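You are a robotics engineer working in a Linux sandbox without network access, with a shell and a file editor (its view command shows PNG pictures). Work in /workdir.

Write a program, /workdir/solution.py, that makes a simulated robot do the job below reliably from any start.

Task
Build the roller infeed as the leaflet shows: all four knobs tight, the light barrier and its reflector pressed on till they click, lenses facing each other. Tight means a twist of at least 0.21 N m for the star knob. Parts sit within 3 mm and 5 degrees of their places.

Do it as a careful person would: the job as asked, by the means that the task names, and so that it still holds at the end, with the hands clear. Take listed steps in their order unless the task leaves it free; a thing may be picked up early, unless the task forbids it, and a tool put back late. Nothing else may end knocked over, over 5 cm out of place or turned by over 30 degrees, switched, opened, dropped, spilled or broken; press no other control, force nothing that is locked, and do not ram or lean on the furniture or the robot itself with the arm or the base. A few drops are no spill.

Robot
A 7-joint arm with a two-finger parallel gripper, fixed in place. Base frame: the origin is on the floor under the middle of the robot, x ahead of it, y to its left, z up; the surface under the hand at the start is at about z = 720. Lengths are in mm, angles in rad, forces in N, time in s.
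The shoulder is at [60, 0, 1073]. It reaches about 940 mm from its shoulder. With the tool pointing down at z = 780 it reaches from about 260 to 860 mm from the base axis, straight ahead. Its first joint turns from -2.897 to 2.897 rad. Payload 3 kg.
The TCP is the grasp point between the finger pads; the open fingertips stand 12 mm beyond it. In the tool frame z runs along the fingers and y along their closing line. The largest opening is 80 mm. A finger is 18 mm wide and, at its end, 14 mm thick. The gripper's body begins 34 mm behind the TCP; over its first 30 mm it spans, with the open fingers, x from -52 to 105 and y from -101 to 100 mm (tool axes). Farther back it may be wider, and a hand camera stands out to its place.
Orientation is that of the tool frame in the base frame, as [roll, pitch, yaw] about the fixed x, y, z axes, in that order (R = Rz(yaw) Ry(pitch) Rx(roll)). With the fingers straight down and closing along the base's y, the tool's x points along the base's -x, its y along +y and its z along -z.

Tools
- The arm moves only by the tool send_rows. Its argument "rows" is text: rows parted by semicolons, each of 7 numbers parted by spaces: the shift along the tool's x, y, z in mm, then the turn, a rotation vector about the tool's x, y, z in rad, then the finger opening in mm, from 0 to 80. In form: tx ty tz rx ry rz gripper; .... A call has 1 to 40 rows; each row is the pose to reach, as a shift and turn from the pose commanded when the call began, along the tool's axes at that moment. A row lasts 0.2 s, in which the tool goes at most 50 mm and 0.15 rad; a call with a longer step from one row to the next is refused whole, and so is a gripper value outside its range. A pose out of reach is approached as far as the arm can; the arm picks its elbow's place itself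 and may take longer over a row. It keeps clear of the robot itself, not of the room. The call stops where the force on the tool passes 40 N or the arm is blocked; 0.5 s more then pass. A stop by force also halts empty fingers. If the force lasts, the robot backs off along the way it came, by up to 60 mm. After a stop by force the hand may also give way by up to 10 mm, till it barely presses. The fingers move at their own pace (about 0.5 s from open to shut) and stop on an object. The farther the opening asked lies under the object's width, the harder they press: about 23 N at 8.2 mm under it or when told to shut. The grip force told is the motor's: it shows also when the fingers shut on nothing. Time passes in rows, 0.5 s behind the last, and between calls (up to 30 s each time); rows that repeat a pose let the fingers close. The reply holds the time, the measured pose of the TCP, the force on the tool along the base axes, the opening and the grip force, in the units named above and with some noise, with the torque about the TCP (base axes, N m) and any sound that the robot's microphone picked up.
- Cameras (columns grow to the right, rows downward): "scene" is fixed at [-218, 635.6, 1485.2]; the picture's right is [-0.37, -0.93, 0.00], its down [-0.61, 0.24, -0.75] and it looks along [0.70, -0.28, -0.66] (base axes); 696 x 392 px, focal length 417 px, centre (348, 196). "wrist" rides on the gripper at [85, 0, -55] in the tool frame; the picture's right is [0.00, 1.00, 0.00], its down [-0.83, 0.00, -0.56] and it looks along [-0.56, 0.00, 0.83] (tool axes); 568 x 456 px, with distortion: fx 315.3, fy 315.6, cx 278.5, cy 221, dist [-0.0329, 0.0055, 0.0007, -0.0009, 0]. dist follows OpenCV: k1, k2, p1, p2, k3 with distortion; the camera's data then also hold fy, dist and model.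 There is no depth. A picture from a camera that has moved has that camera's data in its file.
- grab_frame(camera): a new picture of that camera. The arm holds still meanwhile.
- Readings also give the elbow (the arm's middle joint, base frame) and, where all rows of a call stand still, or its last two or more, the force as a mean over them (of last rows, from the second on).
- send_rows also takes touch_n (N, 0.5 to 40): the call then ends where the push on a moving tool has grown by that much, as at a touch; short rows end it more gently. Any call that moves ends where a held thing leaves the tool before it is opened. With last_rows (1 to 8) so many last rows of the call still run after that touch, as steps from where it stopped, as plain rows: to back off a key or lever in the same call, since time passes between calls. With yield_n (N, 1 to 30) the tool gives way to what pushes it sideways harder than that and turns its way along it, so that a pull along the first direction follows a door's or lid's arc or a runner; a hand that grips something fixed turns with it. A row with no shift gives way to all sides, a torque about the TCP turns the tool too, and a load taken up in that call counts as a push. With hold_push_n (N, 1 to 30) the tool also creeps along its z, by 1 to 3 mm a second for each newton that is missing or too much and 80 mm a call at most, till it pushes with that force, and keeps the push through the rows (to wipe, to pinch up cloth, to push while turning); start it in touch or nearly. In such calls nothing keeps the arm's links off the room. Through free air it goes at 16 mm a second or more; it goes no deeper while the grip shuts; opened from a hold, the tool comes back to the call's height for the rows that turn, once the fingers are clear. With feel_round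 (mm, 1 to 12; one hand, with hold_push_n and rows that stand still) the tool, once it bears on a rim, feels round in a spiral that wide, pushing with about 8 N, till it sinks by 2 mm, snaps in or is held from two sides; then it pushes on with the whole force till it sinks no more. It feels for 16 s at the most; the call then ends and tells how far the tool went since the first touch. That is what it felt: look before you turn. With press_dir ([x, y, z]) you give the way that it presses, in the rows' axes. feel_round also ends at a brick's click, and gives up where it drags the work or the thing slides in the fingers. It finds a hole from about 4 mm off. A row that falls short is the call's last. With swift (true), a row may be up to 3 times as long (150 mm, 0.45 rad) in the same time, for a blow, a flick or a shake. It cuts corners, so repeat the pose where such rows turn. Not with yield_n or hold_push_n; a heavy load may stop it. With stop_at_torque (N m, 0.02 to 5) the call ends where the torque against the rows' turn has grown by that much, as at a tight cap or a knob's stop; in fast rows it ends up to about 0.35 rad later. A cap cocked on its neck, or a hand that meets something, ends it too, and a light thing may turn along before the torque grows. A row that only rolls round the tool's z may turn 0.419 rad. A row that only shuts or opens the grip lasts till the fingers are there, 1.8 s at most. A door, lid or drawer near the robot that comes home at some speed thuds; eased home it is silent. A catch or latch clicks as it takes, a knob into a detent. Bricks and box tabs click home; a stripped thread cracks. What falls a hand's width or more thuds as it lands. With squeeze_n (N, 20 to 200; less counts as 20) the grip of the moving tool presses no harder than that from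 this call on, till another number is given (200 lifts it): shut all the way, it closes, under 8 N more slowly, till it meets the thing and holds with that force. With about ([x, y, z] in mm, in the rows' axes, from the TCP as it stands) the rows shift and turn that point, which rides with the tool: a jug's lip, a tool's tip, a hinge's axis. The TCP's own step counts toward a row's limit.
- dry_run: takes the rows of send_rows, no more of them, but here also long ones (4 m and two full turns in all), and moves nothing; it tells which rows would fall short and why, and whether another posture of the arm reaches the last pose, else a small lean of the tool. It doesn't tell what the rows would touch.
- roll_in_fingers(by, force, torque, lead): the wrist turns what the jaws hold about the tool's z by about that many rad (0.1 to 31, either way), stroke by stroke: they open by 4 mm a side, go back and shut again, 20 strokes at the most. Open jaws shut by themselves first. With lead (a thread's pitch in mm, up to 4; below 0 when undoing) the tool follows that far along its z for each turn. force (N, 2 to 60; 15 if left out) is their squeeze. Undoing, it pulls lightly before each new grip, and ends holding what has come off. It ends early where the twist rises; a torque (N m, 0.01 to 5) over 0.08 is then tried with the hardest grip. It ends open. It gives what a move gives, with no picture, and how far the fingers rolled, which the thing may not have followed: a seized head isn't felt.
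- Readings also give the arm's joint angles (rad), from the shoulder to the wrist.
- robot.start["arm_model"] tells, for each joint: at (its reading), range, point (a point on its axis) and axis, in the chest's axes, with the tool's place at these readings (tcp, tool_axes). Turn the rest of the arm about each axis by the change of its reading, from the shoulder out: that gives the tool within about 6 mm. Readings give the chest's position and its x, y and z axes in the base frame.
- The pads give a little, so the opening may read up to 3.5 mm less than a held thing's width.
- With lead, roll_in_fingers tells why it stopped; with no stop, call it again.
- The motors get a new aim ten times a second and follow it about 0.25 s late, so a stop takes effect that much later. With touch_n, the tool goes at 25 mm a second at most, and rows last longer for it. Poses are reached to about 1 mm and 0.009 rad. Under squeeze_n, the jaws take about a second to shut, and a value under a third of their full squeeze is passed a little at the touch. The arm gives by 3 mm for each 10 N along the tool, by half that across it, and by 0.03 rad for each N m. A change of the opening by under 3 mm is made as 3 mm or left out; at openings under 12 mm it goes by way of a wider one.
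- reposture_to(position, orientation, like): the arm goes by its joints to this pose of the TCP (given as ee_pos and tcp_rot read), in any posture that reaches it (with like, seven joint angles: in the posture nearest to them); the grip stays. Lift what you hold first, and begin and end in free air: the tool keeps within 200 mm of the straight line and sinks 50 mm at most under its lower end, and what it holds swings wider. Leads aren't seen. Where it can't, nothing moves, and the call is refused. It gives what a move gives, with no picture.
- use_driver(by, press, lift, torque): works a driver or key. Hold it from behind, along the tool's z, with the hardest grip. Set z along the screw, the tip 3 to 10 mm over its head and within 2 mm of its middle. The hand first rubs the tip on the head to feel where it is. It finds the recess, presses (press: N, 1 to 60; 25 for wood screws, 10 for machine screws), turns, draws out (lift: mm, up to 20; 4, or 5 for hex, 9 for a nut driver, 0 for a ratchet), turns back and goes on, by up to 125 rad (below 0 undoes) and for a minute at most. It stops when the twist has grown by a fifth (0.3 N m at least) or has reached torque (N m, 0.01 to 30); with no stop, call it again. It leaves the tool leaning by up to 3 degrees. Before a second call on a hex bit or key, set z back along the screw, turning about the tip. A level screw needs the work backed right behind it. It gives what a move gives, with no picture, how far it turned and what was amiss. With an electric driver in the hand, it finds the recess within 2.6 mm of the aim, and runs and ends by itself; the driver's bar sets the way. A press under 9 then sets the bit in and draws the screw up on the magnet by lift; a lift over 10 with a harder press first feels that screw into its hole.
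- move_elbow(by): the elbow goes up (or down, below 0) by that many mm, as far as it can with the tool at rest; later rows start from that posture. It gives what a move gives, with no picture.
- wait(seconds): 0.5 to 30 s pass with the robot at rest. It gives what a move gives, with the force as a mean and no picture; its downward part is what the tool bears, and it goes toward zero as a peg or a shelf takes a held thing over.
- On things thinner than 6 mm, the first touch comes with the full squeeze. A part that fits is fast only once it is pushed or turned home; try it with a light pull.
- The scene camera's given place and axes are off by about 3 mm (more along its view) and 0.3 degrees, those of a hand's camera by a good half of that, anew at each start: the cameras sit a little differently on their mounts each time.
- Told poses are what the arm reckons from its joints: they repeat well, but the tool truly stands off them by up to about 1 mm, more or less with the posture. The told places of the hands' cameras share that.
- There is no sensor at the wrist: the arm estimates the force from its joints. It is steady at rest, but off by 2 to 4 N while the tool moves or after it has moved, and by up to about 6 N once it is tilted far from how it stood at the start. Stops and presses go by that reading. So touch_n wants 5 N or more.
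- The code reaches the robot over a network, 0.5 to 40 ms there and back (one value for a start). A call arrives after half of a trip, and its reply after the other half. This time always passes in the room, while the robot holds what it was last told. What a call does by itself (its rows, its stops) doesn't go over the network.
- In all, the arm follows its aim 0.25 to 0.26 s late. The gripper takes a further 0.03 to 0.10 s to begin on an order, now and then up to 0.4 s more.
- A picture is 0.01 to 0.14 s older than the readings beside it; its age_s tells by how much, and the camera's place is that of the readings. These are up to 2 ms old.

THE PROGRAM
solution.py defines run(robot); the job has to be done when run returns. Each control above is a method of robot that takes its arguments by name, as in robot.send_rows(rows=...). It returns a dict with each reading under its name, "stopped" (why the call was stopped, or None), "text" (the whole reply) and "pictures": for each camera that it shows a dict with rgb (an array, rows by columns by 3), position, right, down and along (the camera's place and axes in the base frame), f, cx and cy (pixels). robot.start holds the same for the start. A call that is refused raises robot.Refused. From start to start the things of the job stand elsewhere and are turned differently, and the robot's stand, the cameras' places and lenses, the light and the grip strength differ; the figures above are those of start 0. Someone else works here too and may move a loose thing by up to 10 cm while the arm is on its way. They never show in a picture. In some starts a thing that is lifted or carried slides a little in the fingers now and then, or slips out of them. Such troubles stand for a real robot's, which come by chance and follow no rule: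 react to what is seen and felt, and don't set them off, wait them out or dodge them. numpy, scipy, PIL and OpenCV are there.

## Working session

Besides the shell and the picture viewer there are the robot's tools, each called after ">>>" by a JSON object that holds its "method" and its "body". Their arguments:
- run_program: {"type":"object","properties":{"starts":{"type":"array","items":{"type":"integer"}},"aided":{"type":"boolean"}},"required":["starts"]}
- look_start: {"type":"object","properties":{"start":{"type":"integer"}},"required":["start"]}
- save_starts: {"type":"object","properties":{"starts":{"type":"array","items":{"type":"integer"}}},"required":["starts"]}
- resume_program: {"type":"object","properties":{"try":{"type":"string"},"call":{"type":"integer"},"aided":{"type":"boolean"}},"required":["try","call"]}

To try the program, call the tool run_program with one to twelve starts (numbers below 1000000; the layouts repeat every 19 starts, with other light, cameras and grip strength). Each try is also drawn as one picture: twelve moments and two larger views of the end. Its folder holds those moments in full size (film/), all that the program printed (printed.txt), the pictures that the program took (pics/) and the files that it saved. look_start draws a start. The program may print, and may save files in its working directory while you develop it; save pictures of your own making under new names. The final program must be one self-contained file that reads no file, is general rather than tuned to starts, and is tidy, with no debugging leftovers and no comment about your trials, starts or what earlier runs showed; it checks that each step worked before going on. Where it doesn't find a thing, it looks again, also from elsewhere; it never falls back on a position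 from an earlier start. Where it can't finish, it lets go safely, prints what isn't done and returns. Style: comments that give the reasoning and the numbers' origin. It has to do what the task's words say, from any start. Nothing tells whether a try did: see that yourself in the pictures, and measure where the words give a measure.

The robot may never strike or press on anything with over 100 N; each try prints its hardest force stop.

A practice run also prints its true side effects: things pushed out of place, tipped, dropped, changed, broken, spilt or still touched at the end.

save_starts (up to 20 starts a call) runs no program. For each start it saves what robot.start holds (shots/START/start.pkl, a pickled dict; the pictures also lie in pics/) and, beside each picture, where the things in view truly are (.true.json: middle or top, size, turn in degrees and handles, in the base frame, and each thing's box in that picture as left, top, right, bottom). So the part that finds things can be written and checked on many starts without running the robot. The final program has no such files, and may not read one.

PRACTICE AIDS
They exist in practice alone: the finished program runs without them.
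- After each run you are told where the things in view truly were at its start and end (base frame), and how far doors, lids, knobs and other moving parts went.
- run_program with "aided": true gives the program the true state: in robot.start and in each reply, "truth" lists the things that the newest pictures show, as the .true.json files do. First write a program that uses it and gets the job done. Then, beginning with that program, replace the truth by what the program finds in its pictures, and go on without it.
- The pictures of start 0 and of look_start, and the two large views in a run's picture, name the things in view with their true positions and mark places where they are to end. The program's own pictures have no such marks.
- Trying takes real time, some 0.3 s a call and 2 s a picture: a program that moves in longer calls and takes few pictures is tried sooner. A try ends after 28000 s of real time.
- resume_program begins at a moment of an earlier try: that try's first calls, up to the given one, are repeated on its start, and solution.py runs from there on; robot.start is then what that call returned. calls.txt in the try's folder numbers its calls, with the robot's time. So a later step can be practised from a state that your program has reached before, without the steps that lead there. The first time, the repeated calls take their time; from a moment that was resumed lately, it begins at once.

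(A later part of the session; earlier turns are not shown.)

```bash
cd /workdir; cat src/30_vision.py src/38_relief.py
```

```text
# ---------------------------------------------------------------------------
# Pictures: projection, colours, and fitting a shape's edges.
# ---------------------------------------------------------------------------

# Ranges of warmth, greenness and lightness (see hues), each taken from the bench top's. That
# cancels a camera's colour cast and exposure. Grey lies 0.3 below the bench in warmth.
COLOURS = {"bench": [((-0.13, 0.38), (-0.07, 0.07), (-0.9, 0.5))],  # with the rollers' board
           "grey": [((-0.55, -0.17), (-0.12, 0.05), (-9, 9))],
           "metal": [((-0.55, -0.2), (-0.12, 0.05), (-0.45, 9))],
           "black": [((-0.6, -0.06), (-0.15, 0.1), (-9, -0.45)),
                     ((-0.6, 0.1), (-0.15, 0.1), (-9, -1.15)),  # too dark to have a hue
                     ((-0.55, -0.2), (-0.12, 0.05), (-9, -0.15))],  # with the lamp's sheen
           "green": [((-9, -0.12), (0.1, 9), (-9, 9))],
           "yellow": [((0.4, 9), (0.17, 9), (-9, 9))],
           "red": [((0.1, 9), (-9, -0.24), (-9, 9))],
           "blue": [((-9, -0.55), (-0.3, 0.12), (-9, 9))]}


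def hues(rgb):
    """Warmth, greenness and lightness. As logarithms, the first two don't change in a shadow."""
    red, green, blue = np.log(cv2.GaussianBlur(rgb, (0, 0), 0.8) + 4).transpose(2, 0, 1)
    return np.dstack([red - blue, green - (red + blue) / 2, (red + green + blue) / 3])


class Camera:
    """What is learnt about a camera: how it truly sits on its mount, and how it shows the bench."""

    def __init__(self):
        self.mount, self.tint = np.eye(4), None

    def learn_tint(self, views):
        """The bench is the common colour that is 0.3 warmer than the common grey."""
        seen = np.concatenate([hues(v.rgb)[::3, ::3, :2].reshape(-1, 2) for v in views])
        counts, warmth = np.histogram(seen[np.abs(seen[:, 1]) < 0.12, 0], 150, (-0.5, 1))
        counts = ndimage.gaussian_filter1d(counts.astype(float), 3)
        self.tint = np.array([warmth[30 + np.argmax(counts[30:] * counts[:-30])], 0])
        for width in (0.12, 0.06, 0.04):
            self.tint = np.median(seen[(np.abs(seen - self.tint) < (0.08, width)).all(1)], axis=0)


def told_pose(picture):
    """The camera's pose as the robot tells it; its axes come rounded."""
    axes = np.c_[picture["right"], picture["down"], picture["along"]]
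    return pose(picture["position"], Rotation.from_matrix(axes).as_matrix())


class View:
    """One picture with its camera's pose and lens, and the hand's pose when it was taken."""

    def __init__(self, picture, camera, tool=None, blinds=()):
        self.rgb = np.asarray(picture["rgb"])[..., :3].astype(np.float32)
        self.size = np.array(self.rgb.shape[1::-1])
        self.focal = np.array([picture["f"], picture.get("fy", picture["f"])])
        self.centre = np.array([picture["cx"], picture["cy"]])
        self.dist = np.asarray(picture.get("dist", np.zeros(5)), float)
        self.told, self.camera, self.tool = told_pose(picture), camera, tool
        self.blinds = list(blinds)  # (shape, pose) of what rides in front of the lens
        red, green, blue = self.rgb.transpose(2, 0, 1)
        # Brightness and two colour differences: linear in the pixels, so blur doesn't move an edge.
        self.tones = np.dstack([(red + green + blue) / 3, red - blue, green - (red + blue) / 2])
        self.shades = {}

    @property
    def pose(self):
        return self.told @ self.camera.mount

    @property
    def eye(self):
        return self.pose[:3, 3]

    def project(self, points):
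        """Pixels of points in the base frame (OpenCV's distortion model)."""
        local = apply(inverse(self.pose), points)
        depth = np.maximum(local[..., 2], 1e-3)
        x, y = (local[..., 0] / depth).clip(-2, 2), (local[..., 1] / depth).clip(-2, 2)
        k1, k2, p1, p2, k3 = self.dist
        r2 = x * x + y * y
        gain = 1 + r2 * (k1 + r2 * (k2 + r2 * k3)) + 2 * (p1 * y + p2 * x)
        return np.stack([x * gain + p2 * r2, y * gain + p1 * r2], -1) * self.focal + self.centre

    def within(self, pixels, margin=3):
        return ((pixels >= margin) & (pixels <= self.size - 1 - margin)).all(-1)

    def hidden(self, points, others=()):
        return hidden(points, self.eye, [*self.blinds, *others])

    def outline(self, *things):
        """The mask that these (shape, pose) fill."""
        mask = np.zeros(self.rgb.shape[:2], np.uint8)
        for shape, T in things:
            for prism in shape.solids:
                rims = self.project(apply(T, np.stack([prism.low, prism.high])))
                low, high = np.round(rims * 8).astype(np.int32)
                walls = np.stack([low, np.roll(low, -1, 0), np.roll(high, -1, 0), high], 1)
                for face in (low, high, *walls):
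                    cv2.fillPoly(mask, [face], 1, shift=3)
        return mask

    def clear(self, others=()):
        """The mask of what is neither a finger nor one of these things."""
        return 1 - cv2.dilate(self.outline(*self.blinds, *others), np.ones((5, 5), np.uint8))

    def depths(self, things):
        """For each pixel, how far off the nearest of these (shape, pose) is, or else the arm's reach."""
        nearest = np.full(self.rgb.shape[:2], 5000, np.float32)
        for shape, T in things:
            points = apply(T, shape.skin(1.4))
            pixels = self.project(points)
            inside = self.within(pixels, 0)
            column, row = np.rint(pixels[inside]).astype(int).T
            np.minimum.at(nearest, (row, column), np.linalg.norm(points[inside] - self.eye, axis=1))
        return cv2.erode(nearest, np.ones((5, 5), np.uint8))  # closes the gaps between the points

    def shade(self, colour):
        """For each pixel, from 0 to 1, how well it has this colour."""
        if colour not in self.shades:
            seen = hues(self.rgb) - np.r_[self.camera.tint, 0].astype(np.float32)
            bench = (np.abs(seen[..., :2]) < (0.08, 0.04)).all(2)
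            seen[..., 2] -= np.median(seen[..., 2][bench] if bench.mean() > 0.01 else seen[..., 2])
            room = [(np.minimum(seen - low, high - seen) / np.float32([0.08, 0.04, 0.2])).min(2)
                    for low, high in np.float32(COLOURS[colour]).transpose(0, 2, 1)]
            self.shades[colour] = (0.5 + np.max(room, axis=0)).clip(0, 1)
        return self.shades[colour]

    def solid(self, colour):
        """Like shade, but a sensor's housing is taken as a whole, with its lens."""
        shade = self.shade(colour)
        if colour in ("red", "blue"):
            shade = shade.copy()
            for rim in cv2.findContours(np.uint8(shade > 0.5), cv2.RETR_EXTERNAL, cv2.CHAIN_APPROX_SIMPLE)[0]:
                cv2.fillConvexPoly(shade, cv2.convexHull(rim), 1)
        return shade


def sample(image, pixels):
    """Bilinear values of an image at an array of pixel positions."""
    grid = np.asarray(pixels, np.float32)
    flat = grid.reshape(-1, 2)
    rows = np.resize(flat, (-(-len(flat) // 512), 512, 2))  # remap limits a row's length
    values = cv2.remap(image, rows[..., 0], rows[..., 1], cv2.INTER_LINEAR,
                       borderMode=cv2.BORDER_REPLICATE)
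    return values.reshape(-1, *image.shape[2:])[:len(flat)].reshape(*grid.shape[:-1], *image.shape[2:])


def edge_matches(view, shape, T, reach, others=(), by_colour=False):
    """Searches across each visible edge of the shape for that edge in the picture.

    Returns the shape's points, the pixels found for them, the edges' normals in the picture,
    and how many points were tried.
    """
    eye = apply(inverse(T), view.eye)
    mm_per_pixel = max(np.linalg.norm(eye - shape.middle), 60) / view.focal[0]
    points, run, out = shape.edge_points(eye, 4 * mm_per_pixel)
    world = apply(T, points)
    pixels = view.project(world)
    keep = view.within(pixels, reach + 3)
    keep[keep] = ~view.hidden(apply(T, points + 0.6 * out)[keep], others)
    points, run, out, pixels = points[keep], run[keep], out[keep], pixels[keep]
    if not len(points):
        return points, pixels, pixels, 0
    along = unit(view.project(apply(T, points + 0.1 * run)) - pixels)
    normal = along[:, ::-1] * [1, -1]
    outward = ((view.project(apply(T, points + 0.1 * out)) - pixels) * normal).sum(1)
    normal *= np.where(outward < 0, -1, 1)[:, None]
    steps = np.arange(-reach - 3, reach + 3.01, 0.5)
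    grid = (pixels[:, None, None] + steps[None, :, None, None] * normal[:, None, None]
            + np.array([-1.0, 0, 1])[None, None, :, None] * along[:, None, None])
    if by_colour:
        # Only the outer outline counts: there the part's colour ends.
        rim = sample(view.outline((shape, T)).astype(np.float32), pixels + 2.5 * normal) < 0.3
        total = np.cumsum(sample(view.solid(shape.colour), grid).mean(2), axis=1)
        strength = (2 * total[:, 5:-7] - total[:, :-12] - total[:, 10:-2]) / 5 * rim[:, None]
        least, tried = 0.3, int(rim.sum())
    else:
        profile = sample(view.tones, grid).mean(2)
        strength = np.linalg.norm(profile[:, 8:-4] - profile[:, 4:-8], axis=2)
        least, tried = 6.0, len(points)  # grain leaves about 2 grey levels here
    steps = steps[6:-6]
    peak = np.zeros(strength.shape, bool)
    peak[:, 1:-1] = (strength[:, 1:-1] >= strength[:, :-2]) & (strength[:, 1:-1] > strength[:, 2:])
    best = (strength * peak * np.exp(-0.5 * (steps / reach) ** 2)).argmax(1).clip(1, len(steps) - 2)
    row = np.arange(len(best))
    before, top, after = (strength[row, best + k] for k in (-1, 0, 1))
    offset = steps[best] + 0.25 * (after - before) / np.maximum(2 * top - before - after, 1e-6)
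    good = peak[row, best] & (top > least)
    return points[good], (pixels + offset[:, None] * normal)[good], normal[good], tried


def settle(residuals, start, spread, scale):
    """Robust Gauss-Newton: least pixel residuals, with each unknown held to 0 +- its spread.

    Errors along one edge go together, so a point counts as if it were good to only 1 px.
    """
    x, spread = np.array(start, float), np.asarray(spread, float)
    probes = np.diag(np.minimum(spread, 1) * 1e-3)
    for _ in range(4):
        r = residuals(x)
        J = np.stack([(residuals(x + h) - r) / h.sum() for h in probes], 1)
        weight = 1 / (1 + (r / scale) ** 2) ** 2
        normal = J.T @ (J * weight[:, None]) + np.diag(spread ** -2)
        x -= np.linalg.solve(normal, J.T @ (weight * r) + x / spread ** 2)
    return x


def misses(view, T, matches):
    points, pixels, normal, _ = matches
    return ((view.project(apply(T, points)) - pixels) * normal).sum(1)


# The rounds of a fit: how many pixels each searches across an edge, and whether by colour alone.
COARSE = ((16, True), (10, True), (5, True), (3, False), (2, False), (2, False))
FINE = ((6, False), (4, False), (3, False), (2, False), (2, False))
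WIDE = ((10, False), *FINE)
Fit = collections.namedtuple("Fit", "pose share tried")


def fit(views, shape, T, spread, pivot=None, rounds=COARSE, others=()):
    """Fits a shape's pose to pictures, from the guess T.

    `spread` says how far the guess may be off (3 shifts, 3 turns) in the axes of `pivot`, by
    default the base's axes at the part's middle.
    """
    pivot = shift(*apply(T, shape.middle)) if pivot is None else pivot
    rest, x = inverse(pivot) @ T, np.zeros(6)
    views = [v for v in views if v.within(v.project(apply(T, shape.probes[1]))).any()]
    if not views:
        return Fit(T, 0.0, 0)

    def placed(x):
        return pivot @ nudge(x) @ rest

    for reach, by_colour in rounds:
        found = [edge_matches(v, shape, placed(x), reach, others, by_colour) for v in views]

        def residuals(x):
            return np.concatenate([misses(v, placed(x), m) for v, m in zip(views, found)])

        x = settle(residuals, x, spread, 0.6 * reach)
    return agreement(views, shape, placed(x), others)


def agreement(views, shape, T, others=()):
    """The share of the shape's visible edge points that lie on an edge in the pictures, and their number."""
    found = [edge_matches(v, shape, T, 2, others) for v in views]
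    tried = sum(m[3] for m in found)
    return Fit(T, sum((np.abs(misses(v, T, m)) < 0.9).sum() for v, m in zip(views, found)) / max(tried, 1), tried)


# ---------------------------------------------------------------------------
# What stands in the way: heights over the bench, on a grid in the base frame.
# ---------------------------------------------------------------------------

CELL = 2.0
GRID_CORNER, GRID_SIZE = np.array([-500.0, -1100.0]), (800, 1100)  # covers all that the arm reaches
GRID = GRID_CORNER + CELL * np.indices(GRID_SIZE, np.float32).transpose(1, 2, 0)
# The leaflets are tents of card. Stereo shows them leaning back by 31 degrees, 262 mm high.
LEAFLET_SLOPE, TALLEST = np.tan(np.radians(59)), 280.0


def cells(points):
    index = np.rint((points[..., :2] - GRID_CORNER) / CELL).astype(int).clip(0, np.array(GRID_SIZE) - 1)
    return index[..., 0], index[..., 1]


def grown(grid, by):
    size = 2 * int(round(by / CELL)) + 1
    form = cv2.MORPH_ELLIPSE if size < 30 else cv2.MORPH_RECT  # wide ellipses are slow
    return cv2.dilate(grid, cv2.getStructuringElement(form, (size, size)))


def stereo(left, right, known):
    """Points on whatever has texture and isn't known, from two views side by side."""
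    width, height = left.size
    focal, base = left.focal[0], right.eye - left.eye
    down = unit(np.cross(left.pose[:3, 2], base))
    u, v = np.meshgrid(np.arange(width), np.arange(height))
    rays = np.dstack([(u - width / 2) / focal, (v - height / 2) / focal, np.ones(u.shape)]) @ np.array(
        [unit(base), down, np.cross(unit(base), down)])
    greys, usable = [], []
    for view in (left, right):
        pixels = view.project(view.eye + 100 * rays)
        greys.append(sample(cv2.GaussianBlur(view.tones[..., 0], (0, 0), 0.7), pixels).astype(np.uint8))
        usable.append(view.within(pixels) & (sample(cv2.erode(view.clear(known), np.ones((11, 11))), pixels) > 0))
    matcher = cv2.StereoSGBM_create(0, 64, 7, P1=200, P2=1600, disp12MaxDiff=1, uniquenessRatio=15,
                                    speckleWindowSize=150, speckleRange=1, mode=cv2.STEREO_SGBM_MODE_HH)
    padded = [cv2.copyMakeBorder(grey, 0, 0, 64, 0, cv2.BORDER_REPLICATE) for grey in greys]
    disparity = matcher.compute(*padded)[:, 64:] / 16
    textured = np.abs(cv2.Sobel(greys[0], cv2.CV_32F, 1, 0)) / 8 > 3  # grey levels a pixel: over the grain
    good = (disparity > 5) & textured & usable[0] & usable[1][v, (u - disparity).astype(int).clip(0, width - 1)]
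    return left.eye + rays[good] * (focal * np.linalg.norm(base) / disparity[good])[:, None]


def bench_behind(views, points, known=(), inset=1):
    """For each point, in how many views the bench's colour, or a known thing, shows there."""
    count = np.zeros(len(points), int)
    for view in views:
        mask = (np.uint8(view.shade("bench") > 0.5) | view.outline(*known)) & view.clear()
        pixels = view.project(points)
        inside = view.within(pixels)
        if inside.any():
            count[inside] += sample(cv2.erode(mask, np.ones((2 * inset + 1,) * 2)), pixels[inside]) > 0
    return count


def leaflet_heights(points, bare):
    """Heights of the leaflets, of which stereo gives only the print.

    Each is the best vote for a foot line. It runs on till the bench shows bare, and what lies
    behind its ridge counts as just as high.
    """
    heights = np.zeros(GRID_SIZE, np.float32)
    points = points[(points[:, 2] > TABLE + 60) & (points[:, 2] < TABLE + TALLEST)][::3]
    while len(points) > 100:
        back = (points[:, 2] - TABLE) / LEAFLET_SLOPE
        votes = []
        for angle in np.radians(np.arange(360)):
            way = np.array([np.cos(angle), np.sin(angle)])
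            counts, edges = np.histogram(points[:, :2] @ way - back, 400, (0, 1600))
            counts = np.convolve(counts, [1, 2, 1], "same") / 2
            votes.append((counts.max(), edges[counts.argmax()] + 2, way))
        count, foot, way = max(votes, key=lambda vote: vote[0])
        if count < 100:
            break
        along = np.array([-way[1], way[0]])
        off, at = np.abs(points[:, :2] @ way - back - foot), points[:, :2] @ along
        line = np.median(at[off < 6]) + np.arange(-450, 451, CELL)
        open_bench = bare[cells(line[:, None] * along + (foot + 25) * way)]
        low = line[(line < line[225]) & open_bench].max(initial=line[0])
        high = line[(line > line[225]) & open_bench].min(initial=line[-1])
        ramp = ((GRID @ way - foot) * LEAFLET_SLOPE).clip(0, TALLEST)
        if high - low > 100 and points[off < 6, 2].std() > 25:  # not a sliver, nor a low heap
            heights = np.maximum(heights, ramp * (np.abs(GRID @ along - (low + high) / 2) < (high - low) / 2))
        points = points[(off > 25) | (np.abs(at - (low + high) / 2) > (high - low) / 2 + 25) & (off > 6)]
    return heights.astype(np.float32)


def inland(bare):
    """For each cell, how far it lies within the rim of the bench top as seen."""
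    _, labels, sizes, _ = cv2.connectedComponentsWithStats(np.uint8(bare))
    rim = cv2.convexHull(cv2.findNonZero(np.uint8(labels == 1 + sizes[1:, cv2.CC_STAT_AREA].argmax())))
    return CELL * cv2.distanceTransform(cv2.fillConvexPoly(np.zeros(GRID_SIZE, np.uint8), rim, 1), cv2.DIST_L2, 5)


def clutter_heights(points, bare):
    """Heights of the other things. A true surface gives several points in each 10 mm cube.

    Plain faces give no stereo: what covers the bench counts as high as the points near it, up to 50 mm.
    """
    points = points[(points[:, 2] > TABLE + 20) & (points[:, 2] < TABLE + TALLEST)]
    _, cube, count = np.unique(points // 10, axis=0, return_inverse=True, return_counts=True)
    points = points[count[cube] >= 6]
    heights = np.zeros(GRID_SIZE, np.float32)
    np.maximum.at(heights, cells(points), points[:, 2] - TABLE)
    covered = cv2.morphologyEx(np.uint8(~bare & (inland(bare) > 24)), cv2.MORPH_OPEN, np.ones((7, 7)))
    heights *= grown(covered, 12)
    return np.maximum(heights, np.minimum(grown(heights, 100), 50) * covered)
```

```bash
cd /workdir; cat src/35_search.py; cat dev/x_log.py dev/rd.sh dev/rs.sh dev/mk.sh dev/x_drop.py dev/lg.sh; ls runs | tail -30
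```

```text
# ---------------------------------------------------------------------------
# Searching for a part whose pose isn't known.
# ---------------------------------------------------------------------------

class Volume:
    """A box of cells over the bench, each with the share of the views that show a colour there.

    A view says nothing about the cells behind a known thing, nor about those before one of that colour.
    """

    def __init__(self, views, colour, region, cell, known=()):
        self.origin, size = region
        self.cell, self.corner = cell, np.array([-size[0] / 2, -size[1] / 2, cell / 2])
        self.count = (np.array(size) // cell).astype(int)
        points = apply(self.origin, self.corner + cell * np.indices(self.count).reshape(3, -1).T)
        votes, voters = np.zeros((2, len(points)))
        alike = [thing for thing in known if thing[0].colour in (colour, "metal" if colour == "grey" else colour)]
        for view in views:
            pixels = view.project(points)
            inside = view.within(pixels)
            if inside.any():
                shade, depth = sample(np.dstack([view.solid(colour), view.depths(known) * view.clear(alike)]),
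                                      pixels[inside]).T
                shown = np.linalg.norm(points[inside] - view.eye, axis=1) < depth
                votes[inside] += shade * shown
                voters[inside] += shown
        # A cell that no view shows counts as half filled.
        self.filled = (((votes + 0.1) / (voters + 0.2)) ** 2).reshape(self.count)

    def peaks(self, height, most):
        """Places at that height which are fuller than their surroundings."""
        layer = self.filled[..., int(min(height // self.cell, self.count[2] - 1))]
        spot = ndimage.gaussian_filter(layer, 6 / self.cell) - ndimage.gaussian_filter(layer, 22 / self.cell)
        found = np.argwhere((spot == ndimage.maximum_filter(spot, 5)) & (spot > 0.08))
        found = found[np.argsort(-spot[tuple(found.T)])[:most]]
        return np.c_[self.corner[:2] + self.cell * found, np.full(len(found), height)]

    def score(self, shape, axes, middles):
        """How full each pose of the shape is, less how full the shell round it is.

        The shell counts half, as the cells behind a part look full too.
        """
        means = []
        for probes in shape.probes:
            points = (probes - shape.middle) @ axes.transpose(0, 2, 1) + middles[:, None]
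            index = np.rint((points - self.corner) / self.cell).astype(int).clip(0, self.count - 1)
            filled = self.filled[index[..., 0], index[..., 1], index[..., 2]]
            means.append(np.where(points[..., 2] > -2, filled, 0).mean(1))
        return means[0] - means[1] / 2

    def search(self, shape, rests, anchor=None):
        """Likely (score, pose) of a shape, the best first: lying in one of these ways or, with none, anyhow.

        Its anchor is tried on every peak at many turns. The best turn of each sector then climbs
        by steps along and about the shape's own axes.
        """
        lever = shape.middle - (shape.probes[0].mean(0) if anchor is None else anchor)
        if rests:
            yaws = Rotation.from_rotvec(np.outer(np.radians(np.arange(0, 360, 7.5)), Z)).as_matrix()
            tries = [((yaws @ rest[:3, :3]).reshape(8, -1, 3, 3), place) for rest in rests
                     for place in self.peaks(apply(rest, shape.middle - lever)[2], 40)]
        else:
            jitter = Rotation.from_rotvec(np.random.default_rng(0).uniform(-0.7, 0.7, (16, 3))).as_matrix()
            sectors = Rotation.create_group("O").as_matrix()[:, None] @ jitter
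            tries = [(sectors, place) for height in range(10, self.cell * self.count[2], 12)
                     for place in self.peaks(height, 5)]
        if not tries:
            return []
        axes, middles = [], []
        for sectors, place in tries:
            turns = sectors.reshape(-1, 3, 3)
            scores = self.score(shape, turns, place + turns @ lever).reshape(len(sectors), -1)
            axes += list(sectors[np.arange(len(sectors)), scores.argmax(1)])
            middles += [place] * len(sectors)
        axes = np.array(axes)
        middles = middles + axes @ lever
        scores = self.score(shape, axes, middles)
        for size in np.geomspace(max(shape.radius / 3, 8), 1.5, 10):
            for move in np.r_[np.eye(6), -np.eye(6)] * size:
                shifts, turns = axes @ move[:3], axes @ move[3:] / shape.radius
                if rests:
                    shifts, turns = shifts * (X + Y), turns * Z
                k = np.flatnonzero(np.linalg.norm(shifts + turns * shape.radius, axis=1) > size / 2)
                if len(k):
                    tried = Rotation.from_rotvec(turns[k]).as_matrix() @ axes[k], middles[k] + shifts[k]
                    new = self.score(shape, *tried)
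                    up = new > scores[k]
                    axes[k[up]], middles[k[up]], scores[k[up]] = tried[0][up], tried[1][up], new[up]
            keep = np.argsort(-scores)[:max(len(scores) * 2 // 3, 250)]
            axes, middles, scores = axes[keep], middles[keep], scores[keep]
        return [(score, self.origin @ pose(middle - turned @ shape.middle, turned))
                for score, turned, middle in zip(scores, axes, middles) if score > 0.25]


def rivals(shape, scored, places, ways):
    """Sorts poses into groups that claim the same place, each with its few different attitudes."""
    groups, tops = [], []
    for score, T in scored:
        k = next((k for k, group in enumerate(groups) if shape.overlaps(T, shape, group[0])), None)
        if k is None and len(groups) < places:
            groups.append([T])
            tops.append(score)
        elif k is not None and len(groups[k]) < ways and score > 0.65 * tops[k]:
            moved = [shift(*apply(U, shape.middle) - apply(T, shape.middle)) @ T for U in groups[k]]
            if all(shape.apart(M, U) > min(0.09 * shape.radius, 4.5) for M, U in zip(moved, groups[k])):
                groups[k].append(T)
    return groups


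LYING = (8, 8, 4, 0.01, 0.01, 0.3)  # how far a guess may be off for a part on the bench
ANYHOW = (8, 8, 8, 0.3, 0.3, 0.3)
# True fits put 0.7 to 1.0 of their edge points on an edge; look-alikes reach about 0.6. Less will
# do to bear out a pose that is known: some edges fade in a flat light, or against their own colour.
FAIR, GOOD, SURE = 0.45, 0.55, 0.7


def locate(views, kind, region, known, most, anyhow=False, hunches=()):
    """Up to so many fits of parts of this kind in the region, other than the known things.

    `hunches` are more groups of poses to try, for parts that their colour doesn't give away.
    """
    shape, spread, found = kind.shape, ANYHOW if anyhow else LYING, []
    scored = Volume(views, shape.colour, region, 3 if anyhow else 4, known).search(shape, None if anyhow else kind.looks)
    for group, rounds in [*((group, COARSE) for group in rivals(shape, scored, most + 3, 12 if anyhow else 6)),
                          *((group, WIDE) for group in hunches)]:
        fits = [fit(views, shape, T, spread, rounds=rounds, others=known) for T in group]
        for vector in np.random.default_rng(0).normal(0, 0.2, (12 * anyhow, 3)):  # a near miss may be turned wrong
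            best = max(fits, key=lambda f: f.share)
            if 0.4 < best.share < SURE:
                T = turned_about(best.pose, apply(best.pose, shape.middle), vector)
                fits.append(fit(views, shape, T, spread, others=known))
        fits = [f for f in fits if convincing(f, 2 * shape.radius) and credible(views, shape, f, known)]
        if fits:
            found.append(max(fits, key=lambda f: f.share))
        if sum(f.share > SURE for f in distinct(shape, found)) >= most:
            break
    return distinct(shape, found)[:most]


def convincing(found, least):
    """Whether a fit with at least so many points agrees better than it might by chance."""
    return found.tried > least and found.share > GOOD + found.tried ** -0.5


def credible(views, shape, found, known, least=GOOD):
    """Whether a fit lies on edges, has the right colour and keeps out of the known things."""
    return (found.share > least and coloured(views, shape, found.pose, known) > 0.5
            and not any(shape.overlaps(found.pose, *thing, share=0.25) for thing in known))


def distinct(shape, fits):
    """The fits, the best first, without those that overlap a better one."""
    kept = []
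    for f in sorted(fits, key=lambda f: -f.share):
        if not any(shape.overlaps(f.pose, shape, other.pose) for other in kept):
            kept.append(f)
    return kept


def coloured(views, shape, T, others=()):
    """The share of the shape's visible bulk that has its colour in the pictures."""
    points, seen = apply(T, shape.probes[0]), [np.zeros(1)]
    for view in views:
        pixels = view.project(points)
        shown = view.within(pixels) & ~view.hidden(points, others)
        if shown.any():
            seen.append(sample(view.solid(shape.colour), pixels[shown]))
    return np.concatenate(seen).mean()


def locate_frame(views, region, cell):
    """The frame's best fit, or None. Its two ends differ only in the notches, so both are tried."""
    poses = Volume(views, FRAME.colour, region, cell).search(FRAME, [np.eye(4)], anchor=np.array([0, 74, 30]))

    def best(guesses):
        return max((fit(views, FRAME, T, (15, 15, 1, 0.003, 0.003, 0.1), rounds=WIDE) for T in guesses),
                   key=lambda f: f.share ** 3 * f.tried)

    if not poses:
        return None
    rough = best(T for group in rivals(FRAME, poses, 4, 3) for T in group).pose
    found = best(rough @ shift(x) @ turn(Z * a) for x in np.arange(-60, 61, 15) for a in (0, HALF))
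    return found if convincing(found, 55) else None


def pushed_poses(views, assembly, T):
    """Poses within 11 cm of T on the bench at which the members of an assembly have their colours."""
    steps, yaws = np.arange(-110, 111, 5.0), np.arange(-4, 5) * 0.08
    shifts = np.stack(np.meshgrid(steps, steps, [0], indexing="ij"), -1)
    scores = np.zeros((len(yaws), len(steps), len(steps)))
    for (k, yaw), view, (shape, U) in itertools.product(enumerate(yaws), views, assembly.members):
        inner, shell = (apply(T @ turn(Z * yaw) @ U, probes[:40]) for probes in shape.probes)
        filled = [sample(view.solid(shape.colour), view.project(points + shifts)).mean(2) for points in (inner, shell)]
        scores[k] += filled[0] - filled[1] / 2
    peaks = np.argwhere(scores == ndimage.maximum_filter(scores, 3))
    peaks = peaks[np.argsort(-scores[tuple(peaks.T)])[:6]]
    return [shift(steps[i], steps[j]) @ T @ turn(Z * yaws[k]) for k, i, j in peaks]


def calibrate(far, near, camera, frame):
    """Finds how the camera sits on its mount, together with the frame's pose, from views all round.

    The camera's spreads are the task's 3 mm and 0.3 degrees. The frame is held on the bench top, or
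    its height would trade off against the camera's. The far views lead, as the same error is fewer
    pixels there.
    """
    def placed(x):
        camera.mount = nudge(x[6:])
        return level(frame) @ nudge(x[:6])

    def residuals(x):
        T = placed(x)
        return np.concatenate([misses(v, T, m) for v, m in zip(views, found)])

    spread = np.array([5, 5, 0.1, 0.003, 0.003, 0.02, 3, 3, 3, 0.005, 0.005, 0.005])
    for x in [0 * spread, *np.random.default_rng(0).normal(0, spread / 2, (8, 12))]:
        for views, reach in [*((far, r) for r in (8, 5, 3)), *((far + near, r) for r in (8, 5, 3, 2, 2))]:
            found = [edge_matches(v, FRAME, placed(x), reach) for v in views]
            x = settle(residuals, x, spread, 0.6 * reach)
        if agreement(near, FRAME, placed(x)).share > 0.8:
            return placed(x)
    raise Setback("the pictures of the frame don't agree")


def patch(view, T, centre, a, b, others):
    """Pixels of a small rectangle on a part's face, or None if the face is turned away or hidden."""
    steps = np.linspace(-1, 1, 5)
    points = apply(T, [centre + i * a + j * b for i in steps for j in steps])
    outward = T[:3, :3] @ unit(np.cross(a, b))
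    pixels = view.project(points)
    facing = outward @ unit(view.eye - points[12])
    if facing > 0.35 and view.within(pixels).all() and not view.hidden(points + outward, others).any():
        return pixels
    return None


def marks_agree(view, kind, T, others):
    """Whether a picture bears out that a sensor's lens and socket are where this pose has them.

    The lens is the one spot that lacks the housing's colour. The socket is a shaded pit in its end.
    """
    depth, height = kind.shape.corners[:, 1:].max(0)
    for side, z in itertools.product((1, -1), (LENS_HEIGHT, height - LENS_HEIGHT)):
        pixels = patch(view, T, np.array([0, side * depth, z]), 4 * Z * side, 5 * X, others)
        if pixels is not None:
            if (sample(view.shade(kind.shape.colour), pixels).mean() < 0.5) != (side > 0 and z == LENS_HEIGHT):
                return False
    for side, z in ((-1, 0), (1, height)):
        parts = [patch(view, T, np.array([0, y, z]), 3.5 * X * side, w * Y, others)
                 for y, w in ((0, 1.5), (depth - 2.2, 0.6), (2.2 - depth, 0.6))]
        if all(p is not None for p in parts):
            middle, *rim = (np.log(sample(view.rgb.max(2), p).mean() + 4) for p in parts)
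            if (abs(middle - np.mean(rim)) > 0.12) != (side < 0):
                return False
    return True




# ---- development wrapper ----
import pickle, time, traceback
np.set_printoptions(suppress=True, precision=2, linewidth=220)
RESUME = '/workdir/runs/037_start113/state06.pkl'
UNTIL = 7
class Proxy:
    def __init__(s, robot):
        s.r, s.n, s.f, s.t0, s.start, s.Refused, s.truth, s.metas = robot, 0, open('log.txt', 'w'), time.time(), robot.start, robot.Refused, None, []
        s.clock = 0; s.spent = collections.Counter()
    def log(s, *a):
        print('%4d %4.0f %4.0f' % (s.n, time.time() - s.t0, s.clock), *a, file=s.f, flush=True)
    def __getattr__(s, name):
        def call(**k):
            t = time.time(); o = getattr(s.r, name)(**k); s.spent[name] += time.time() - t; s.n += 1; s.last = o; s.clock = o.get('clock', s.clock)
            if o.get('truth'): s.truth = o['truth']
            if name != 'grab_frame':
                extra = o['text'].split(']]')[-1].replace('\n', ' ')[:170]
                rows = k.pop('rows', '')
                s.log('  .', name[:4], rows.count(';') + 1, {a: b for a, b in k.items() if a not in ('press_dir', 'like', 'position', 'orientation')} or '', o['ee_pos'], 'F', o['force'], 'Tz', o['ft_torque'][2], 'gap', o['finger_gap'], 'q3 %.2f' % o['joint angles'][2], extra)
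            return o
        return call
def short(x):
    if isinstance(x, np.ndarray) and x.shape == (4, 4): return str(np.r_[x[:3, 3], turn_of(x)])
    if isinstance(x, Move): return 'Move(hold %s w%.0f take %s leave %s goal %s lean %.0f %s)' % (short(x.hold.pose), x.hold.width, x.take, x.leave, short(x.goal), np.degrees(angle_between((x.goal @ x.hold.pose)[:3, 2], -Z)), 'SEAT' if x.seated else 'stop')
    if isinstance(x, Part): return '%s@%s' % (x.kind.name, x.middle.round(1))
    if isinstance(x, Seat): return 'seat%d' % [s is x for s in SEATS].index(True)
    if isinstance(x, Fit): return 'Fit(%.2f/%d)' % x[1:]
    if isinstance(x, (tuple, list)): return '[' + ' '.join(map(short, x[:4])) + ']'
    if isinstance(x, (float, np.floating)): return '%.2f' % x
    if isinstance(x, View): return 'v%d' % x.n
    return '' if callable(x) else str(x)[:60]
plain_run, plain_look = run, Bench.look
def run(robot):
    P = Proxy(robot); G = globals(); fits = []; jobs = []
    def look(self):
        v = plain_look(self); v.n = P.n; v.truth = P.last.get('truth')
        p = {k: x for k, x in P.last['pictures']['wrist'].items() if k != 'rgb'}; j = jobs[0]
        with open('views.pkl', 'ab') as f:
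            pickle.dump(dict(p, n=P.n, tool=self.arm.tool, gap=self.arm.gap, truth=v.truth, mount=self.camera.mount, tint=self.camera.tint, frame=self.frame, mounted=len(self.mounted),
                loose=[(q.kind.name, q.pose) for q in self.loose], held=j.part and ([q is j.part for q in self.loose].index(True), j.hold.pose)), f)
        return v
    Bench.look = look
    def true_of(part):
        ts = [t for t in P.truth or [] if t['name'] == part.kind.name]
        if not ts: return ''
        t = min(ts, key=lambda t: np.linalg.norm(t['centre'] - part.middle))
        return 'truth off %s yaw %s tilt %s' % ((part.middle - t['centre']).round(1), t['yaw'], t['tilt'])
    plain_agreement = agreement
    def agree(*a, **k):
        f = plain_agreement(*a, **k); fits.append(f); return f
    G['agreement'] = agree
    def spy(cls, name, after=None):
        plain = getattr(cls, name)
        def wrapped(self, *a, **k):
            n0 = len(fits); before = self.hold.pose if name == 'see_hold' else a[0].pose if name in ('confirm', 'read_marks') else None
            try: r = plain(self, *a, **k)
            except Exception as e:
                P.log(name, short(a), 'RAISED', repr(e), short(fits[n0:][-4:])); raise
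            P.log(name, short(a), '->', short(r), (short(fits[n0:][:1] + fits[n0:][-1:]) + 'x%d' % (len(fits) - n0)) if len(fits) > n0 else '', after(self, a, r, before) if after else ''); del fits[:]
            return r
        setattr(cls, name, wrapped)
    spy(Bench, 'confirm', lambda s, a, r, b: 'moved %s %s' % (six_of(inverse(b) @ a[0].pose), true_of(a[0])))
    spy(Bench, 'read_marks', lambda s, a, r, b: 'turned %s' % turn_of(inverse(b) @ a[0].pose))
    spy(Bench, 'frame_in', lambda s, a, r, b: 'd %s' % (six_of(inverse(s.frame) @ r) * [1, 1, 1, 1e3, 1e3, 1e3]))
    spy(Bench, 'find_missing', lambda s, a, r, b: 'missing %s; last %s' % ([k.name for k in KINDS if s.missing(k)], [(short(p), p.pose[2, :3].round(2), true_of(p)) for p in s.loose[-1:]]))
    spy(Bench, 'search'); spy(Bench, 'review', lambda s, a, r, b: len(s.loose)); spy(Bench, 'explore', lambda s, a, r, b: six_of(s.camera.mount))
    spy(Job, 'see_hold', lambda s, a, r, b: 'slid %s %s' % (six_of(inverse(s.hold.pose) @ b), true_of(s.part)))
    spy(Bench, 'travel', lambda s, a, r, b: 'err %s' % (six_of(inverse(s.arm.aim) @ s.arm.tool) * [1, 1, 1, 1e3, 1e3, 1e3]))
    spy(Job, 'plan'); spy(Job, 'lower', lambda s, a, r, b: 'off %s' % six_of(inverse(a[0]) @ s.arm.tool @ inverse(s.hold.pose)))
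    spy(Job, 'feel_in'); spy(Job, 'lift'); spy(Job, 'start_thread'); spy(Job, 'free_turn', lambda s, a, r, b: len(r))
    spy(Job, 'see_star', lambda s, a, r, b: 'yaw %.0f %s' % (np.degrees(bearing(a[0].pose[:3, 0])) % 72, true_of(a[0])))
    plain_fill, plain_init = Job.fill, Job.__init__
    def init(self, r):
        plain_init(self, r); jobs.append(self)
    Job.__init__ = init
    def fill(self, seat):
        b = self.bench; P.log('=== FILL', short(seat), seat.kind.name)
        pickle.dump(dict(n=P.n, frame=b.frame, mount=b.camera.mount, tint=b.camera.tint, fixed=b.fixed.astype(np.float16), spots=b.spots, mounted=len(b.mounted), loose=[(p.kind.name, p.pose) for p in b.loose], opening=b.arm.opening, aim=b.arm.aim, camera=b.arm.camera, linkage=b.arm.linkage.__dict__), open('state%02d.pkl' % len(b.mounted), 'wb'))
        plain_fill(self, seat)
    Job.fill = fill
    if RESUME:
        S = pickle.load(open(RESUME, 'rb')); P.n = S['n']
        class A(Arm):
            def __init__(a, r):
                a.robot, a.linkage = r, Linkage.__new__(Linkage); a.linkage.__dict__.update(S['linkage']); a.camera = S['camera']
                a.do(r.send_rows, rows='0 0 0 0 0 0 %s' % S['opening']); a.opening = S['opening']
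        G['Arm'] = A
        def build(self):
            b = self.bench; b.frame, b.camera.mount, b.camera.tint, b.fixed, b.spots = S['frame'], S['mount'], S['tint'], S['fixed'].astype(np.float32), S['spots']
            b.mounted = SEATS[:S['mounted']]; b.loose = [Part({k.name: k for k in KINDS}[n], T) for n, T in S['loose']]
            if 'experiment' in G: return experiment(self, P)
            for seat in SEATS[S['mounted']:UNTIL]: self.fill(seat)
        Job.build = build
    try: plain_run(P)
    except Exception: print(traceback.format_exc()[-900:])
    print('calls', P.n, 'real %.0f' % (time.time() - P.t0), 'sim %.0f' % P.clock, {k[:4]: round(v) for k, v in P.spent.items()})
#!/bin/bash
# rd.sh RUN STATE UNTIL SEED [POWER]: resume with one forced drop per seat
cd /workdir
sed -e "s/DS\['rng'\].random() < DROP\[part.kind.name\]/True/" -e "s/default_rng(int(abs(self.frame\[0, 3\]) \* 1e4)/default_rng($4 + int(abs(self.frame[0, 3]) * 1e4)/" -e "s/\*\* 0.5/** ${5:-1.5}/" dev/x_drop.py > /tmp/x_drop1.py
sed -i "s|^RESUME = .*|RESUME = '/workdir/runs/$1/state$2.pkl'|; s|^UNTIL = .*|UNTIL = $3|" dev/x_log.py
dev/mk.sh /tmp/x_drop1.py dev/x_log.py
python -c "import pickle; print('call', pickle.load(open('/workdir/runs/$1/state$2.pkl','rb'))['n'])"
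#!/bin/bash
# rs.sh [RUN STATE UNTIL] [extra files]: build for resuming; no args = whole runs
cd /workdir
if [ -z "$1" ]; then sed -i "s|^RESUME = .*|RESUME = None|; s|^UNTIL = .*|UNTIL = None|" dev/x_log.py
else sed -i "s|^RESUME = .*|RESUME = '/workdir/runs/$1/state$2.pkl'|; s|^UNTIL = .*|UNTIL = $3|" dev/x_log.py; fi
shift; shift; shift; dev/mk.sh dev/x_log.py "$@"
#!/bin/bash
cd /workdir; cat src/*.py "$@" > solution.py; python -m py_compile solution.py && wc -l solution.py


# ---- development: let go of parts at random, to exercise the recovery ----
DROP = {'roller': 0.2, 'end stop': 0.4, 'guide rail': 0.3, 'star knob': 0.15, 'reflector': 0.25, 'light barrier': 0.25}
plain_travel, plain_follow, DS = Bench.travel, Arm.follow, dict(at=None, rng=None, done=collections.Counter())
def travel_(self, goal, part=None, hold=None):
    if DS['rng'] is None: DS['rng'] = np.random.default_rng(int(abs(self.frame[0, 3]) * 1e4) if self.frame is not None else 0) if self.frame is not None and self.mounted is not None and self.loose else None
    k = len(self.mounted)
    if part is not None and DS['rng'].random() < DROP[part.kind.name] and not DS['done'][k]:
        DS['at'] = DS['rng'].random() ** 0.5; DS['done'][k] += 1; DS['part'] = part
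    try: plain_travel(self, goal, part, hold)
    finally: DS['at'] = None
def follow_(self, poses, **o):
    if DS['at'] is None: return plain_follow(self, poses, **o)
    k = max(int(DS['at'] * (len(poses) - 2)), 1); DS['at'] = None; g = self.gap
    if k > 30: plain_follow(self, poses[:k - 10]); poses = poses[k - 10:]; k = 10
    rows = ";".join(" ".join(f"{n:.4f}" for n in (*six_of(inverse(self.aim) @ T), 0 if i < k else min(g + 20, 80))) for i, T in enumerate(poses[:k + 3]))
    self.do(self.robot.send_rows, rows=rows); self.robot.log('DROPPED', DS['part'].kind.name, self.tool[:3, 3].round())
    plain_follow(self, [shift(z=z) @ self.aim for z in (0, 0, 0)]) if False else None
    self.opening = min(g + 20, 80); self.gap = 0.0
    raise Setback('dropped for the test')
Bench.travel, Arm.follow = travel_, follow_
#!/bin/bash
# lg.sh RUN from to [grep -v pattern]
f=$(ls -d /workdir/runs/$1*)/log.txt
awk -v a=${2:-0} -v b=${3:-99999} '$1>=a && $1<=b' $f | grep -Ev "${4:-  \. |travel| plan }" | sed -e 's/Fit//g' -e 's/  */ /g' -e 's/-0\. /0 /g' -e 's/ 0\. / 0 /g' -e 's/; the commanded pose now.*//' -e 's/star knob/knob/g' -e 's/-> None//' -e 's/the force on the tool changed by as much as was asked/touch/' | cut -d' ' -f2,5- | cut -c1-${W:-190}
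030_start18
031_start0
031_start12
031_start13
031_start14
031_start96
031_start97
031_start98
031_start99
032_start13
033_start13
034_start97
035_start97
036_start100
036_start101
036_start102
036_start103
036_start104
036_start105
036_start106
036_start107
037_start108
037_start109
037_start110
037_start111
037_start112
037_start113
037_start114
037_start115
041_start113
```

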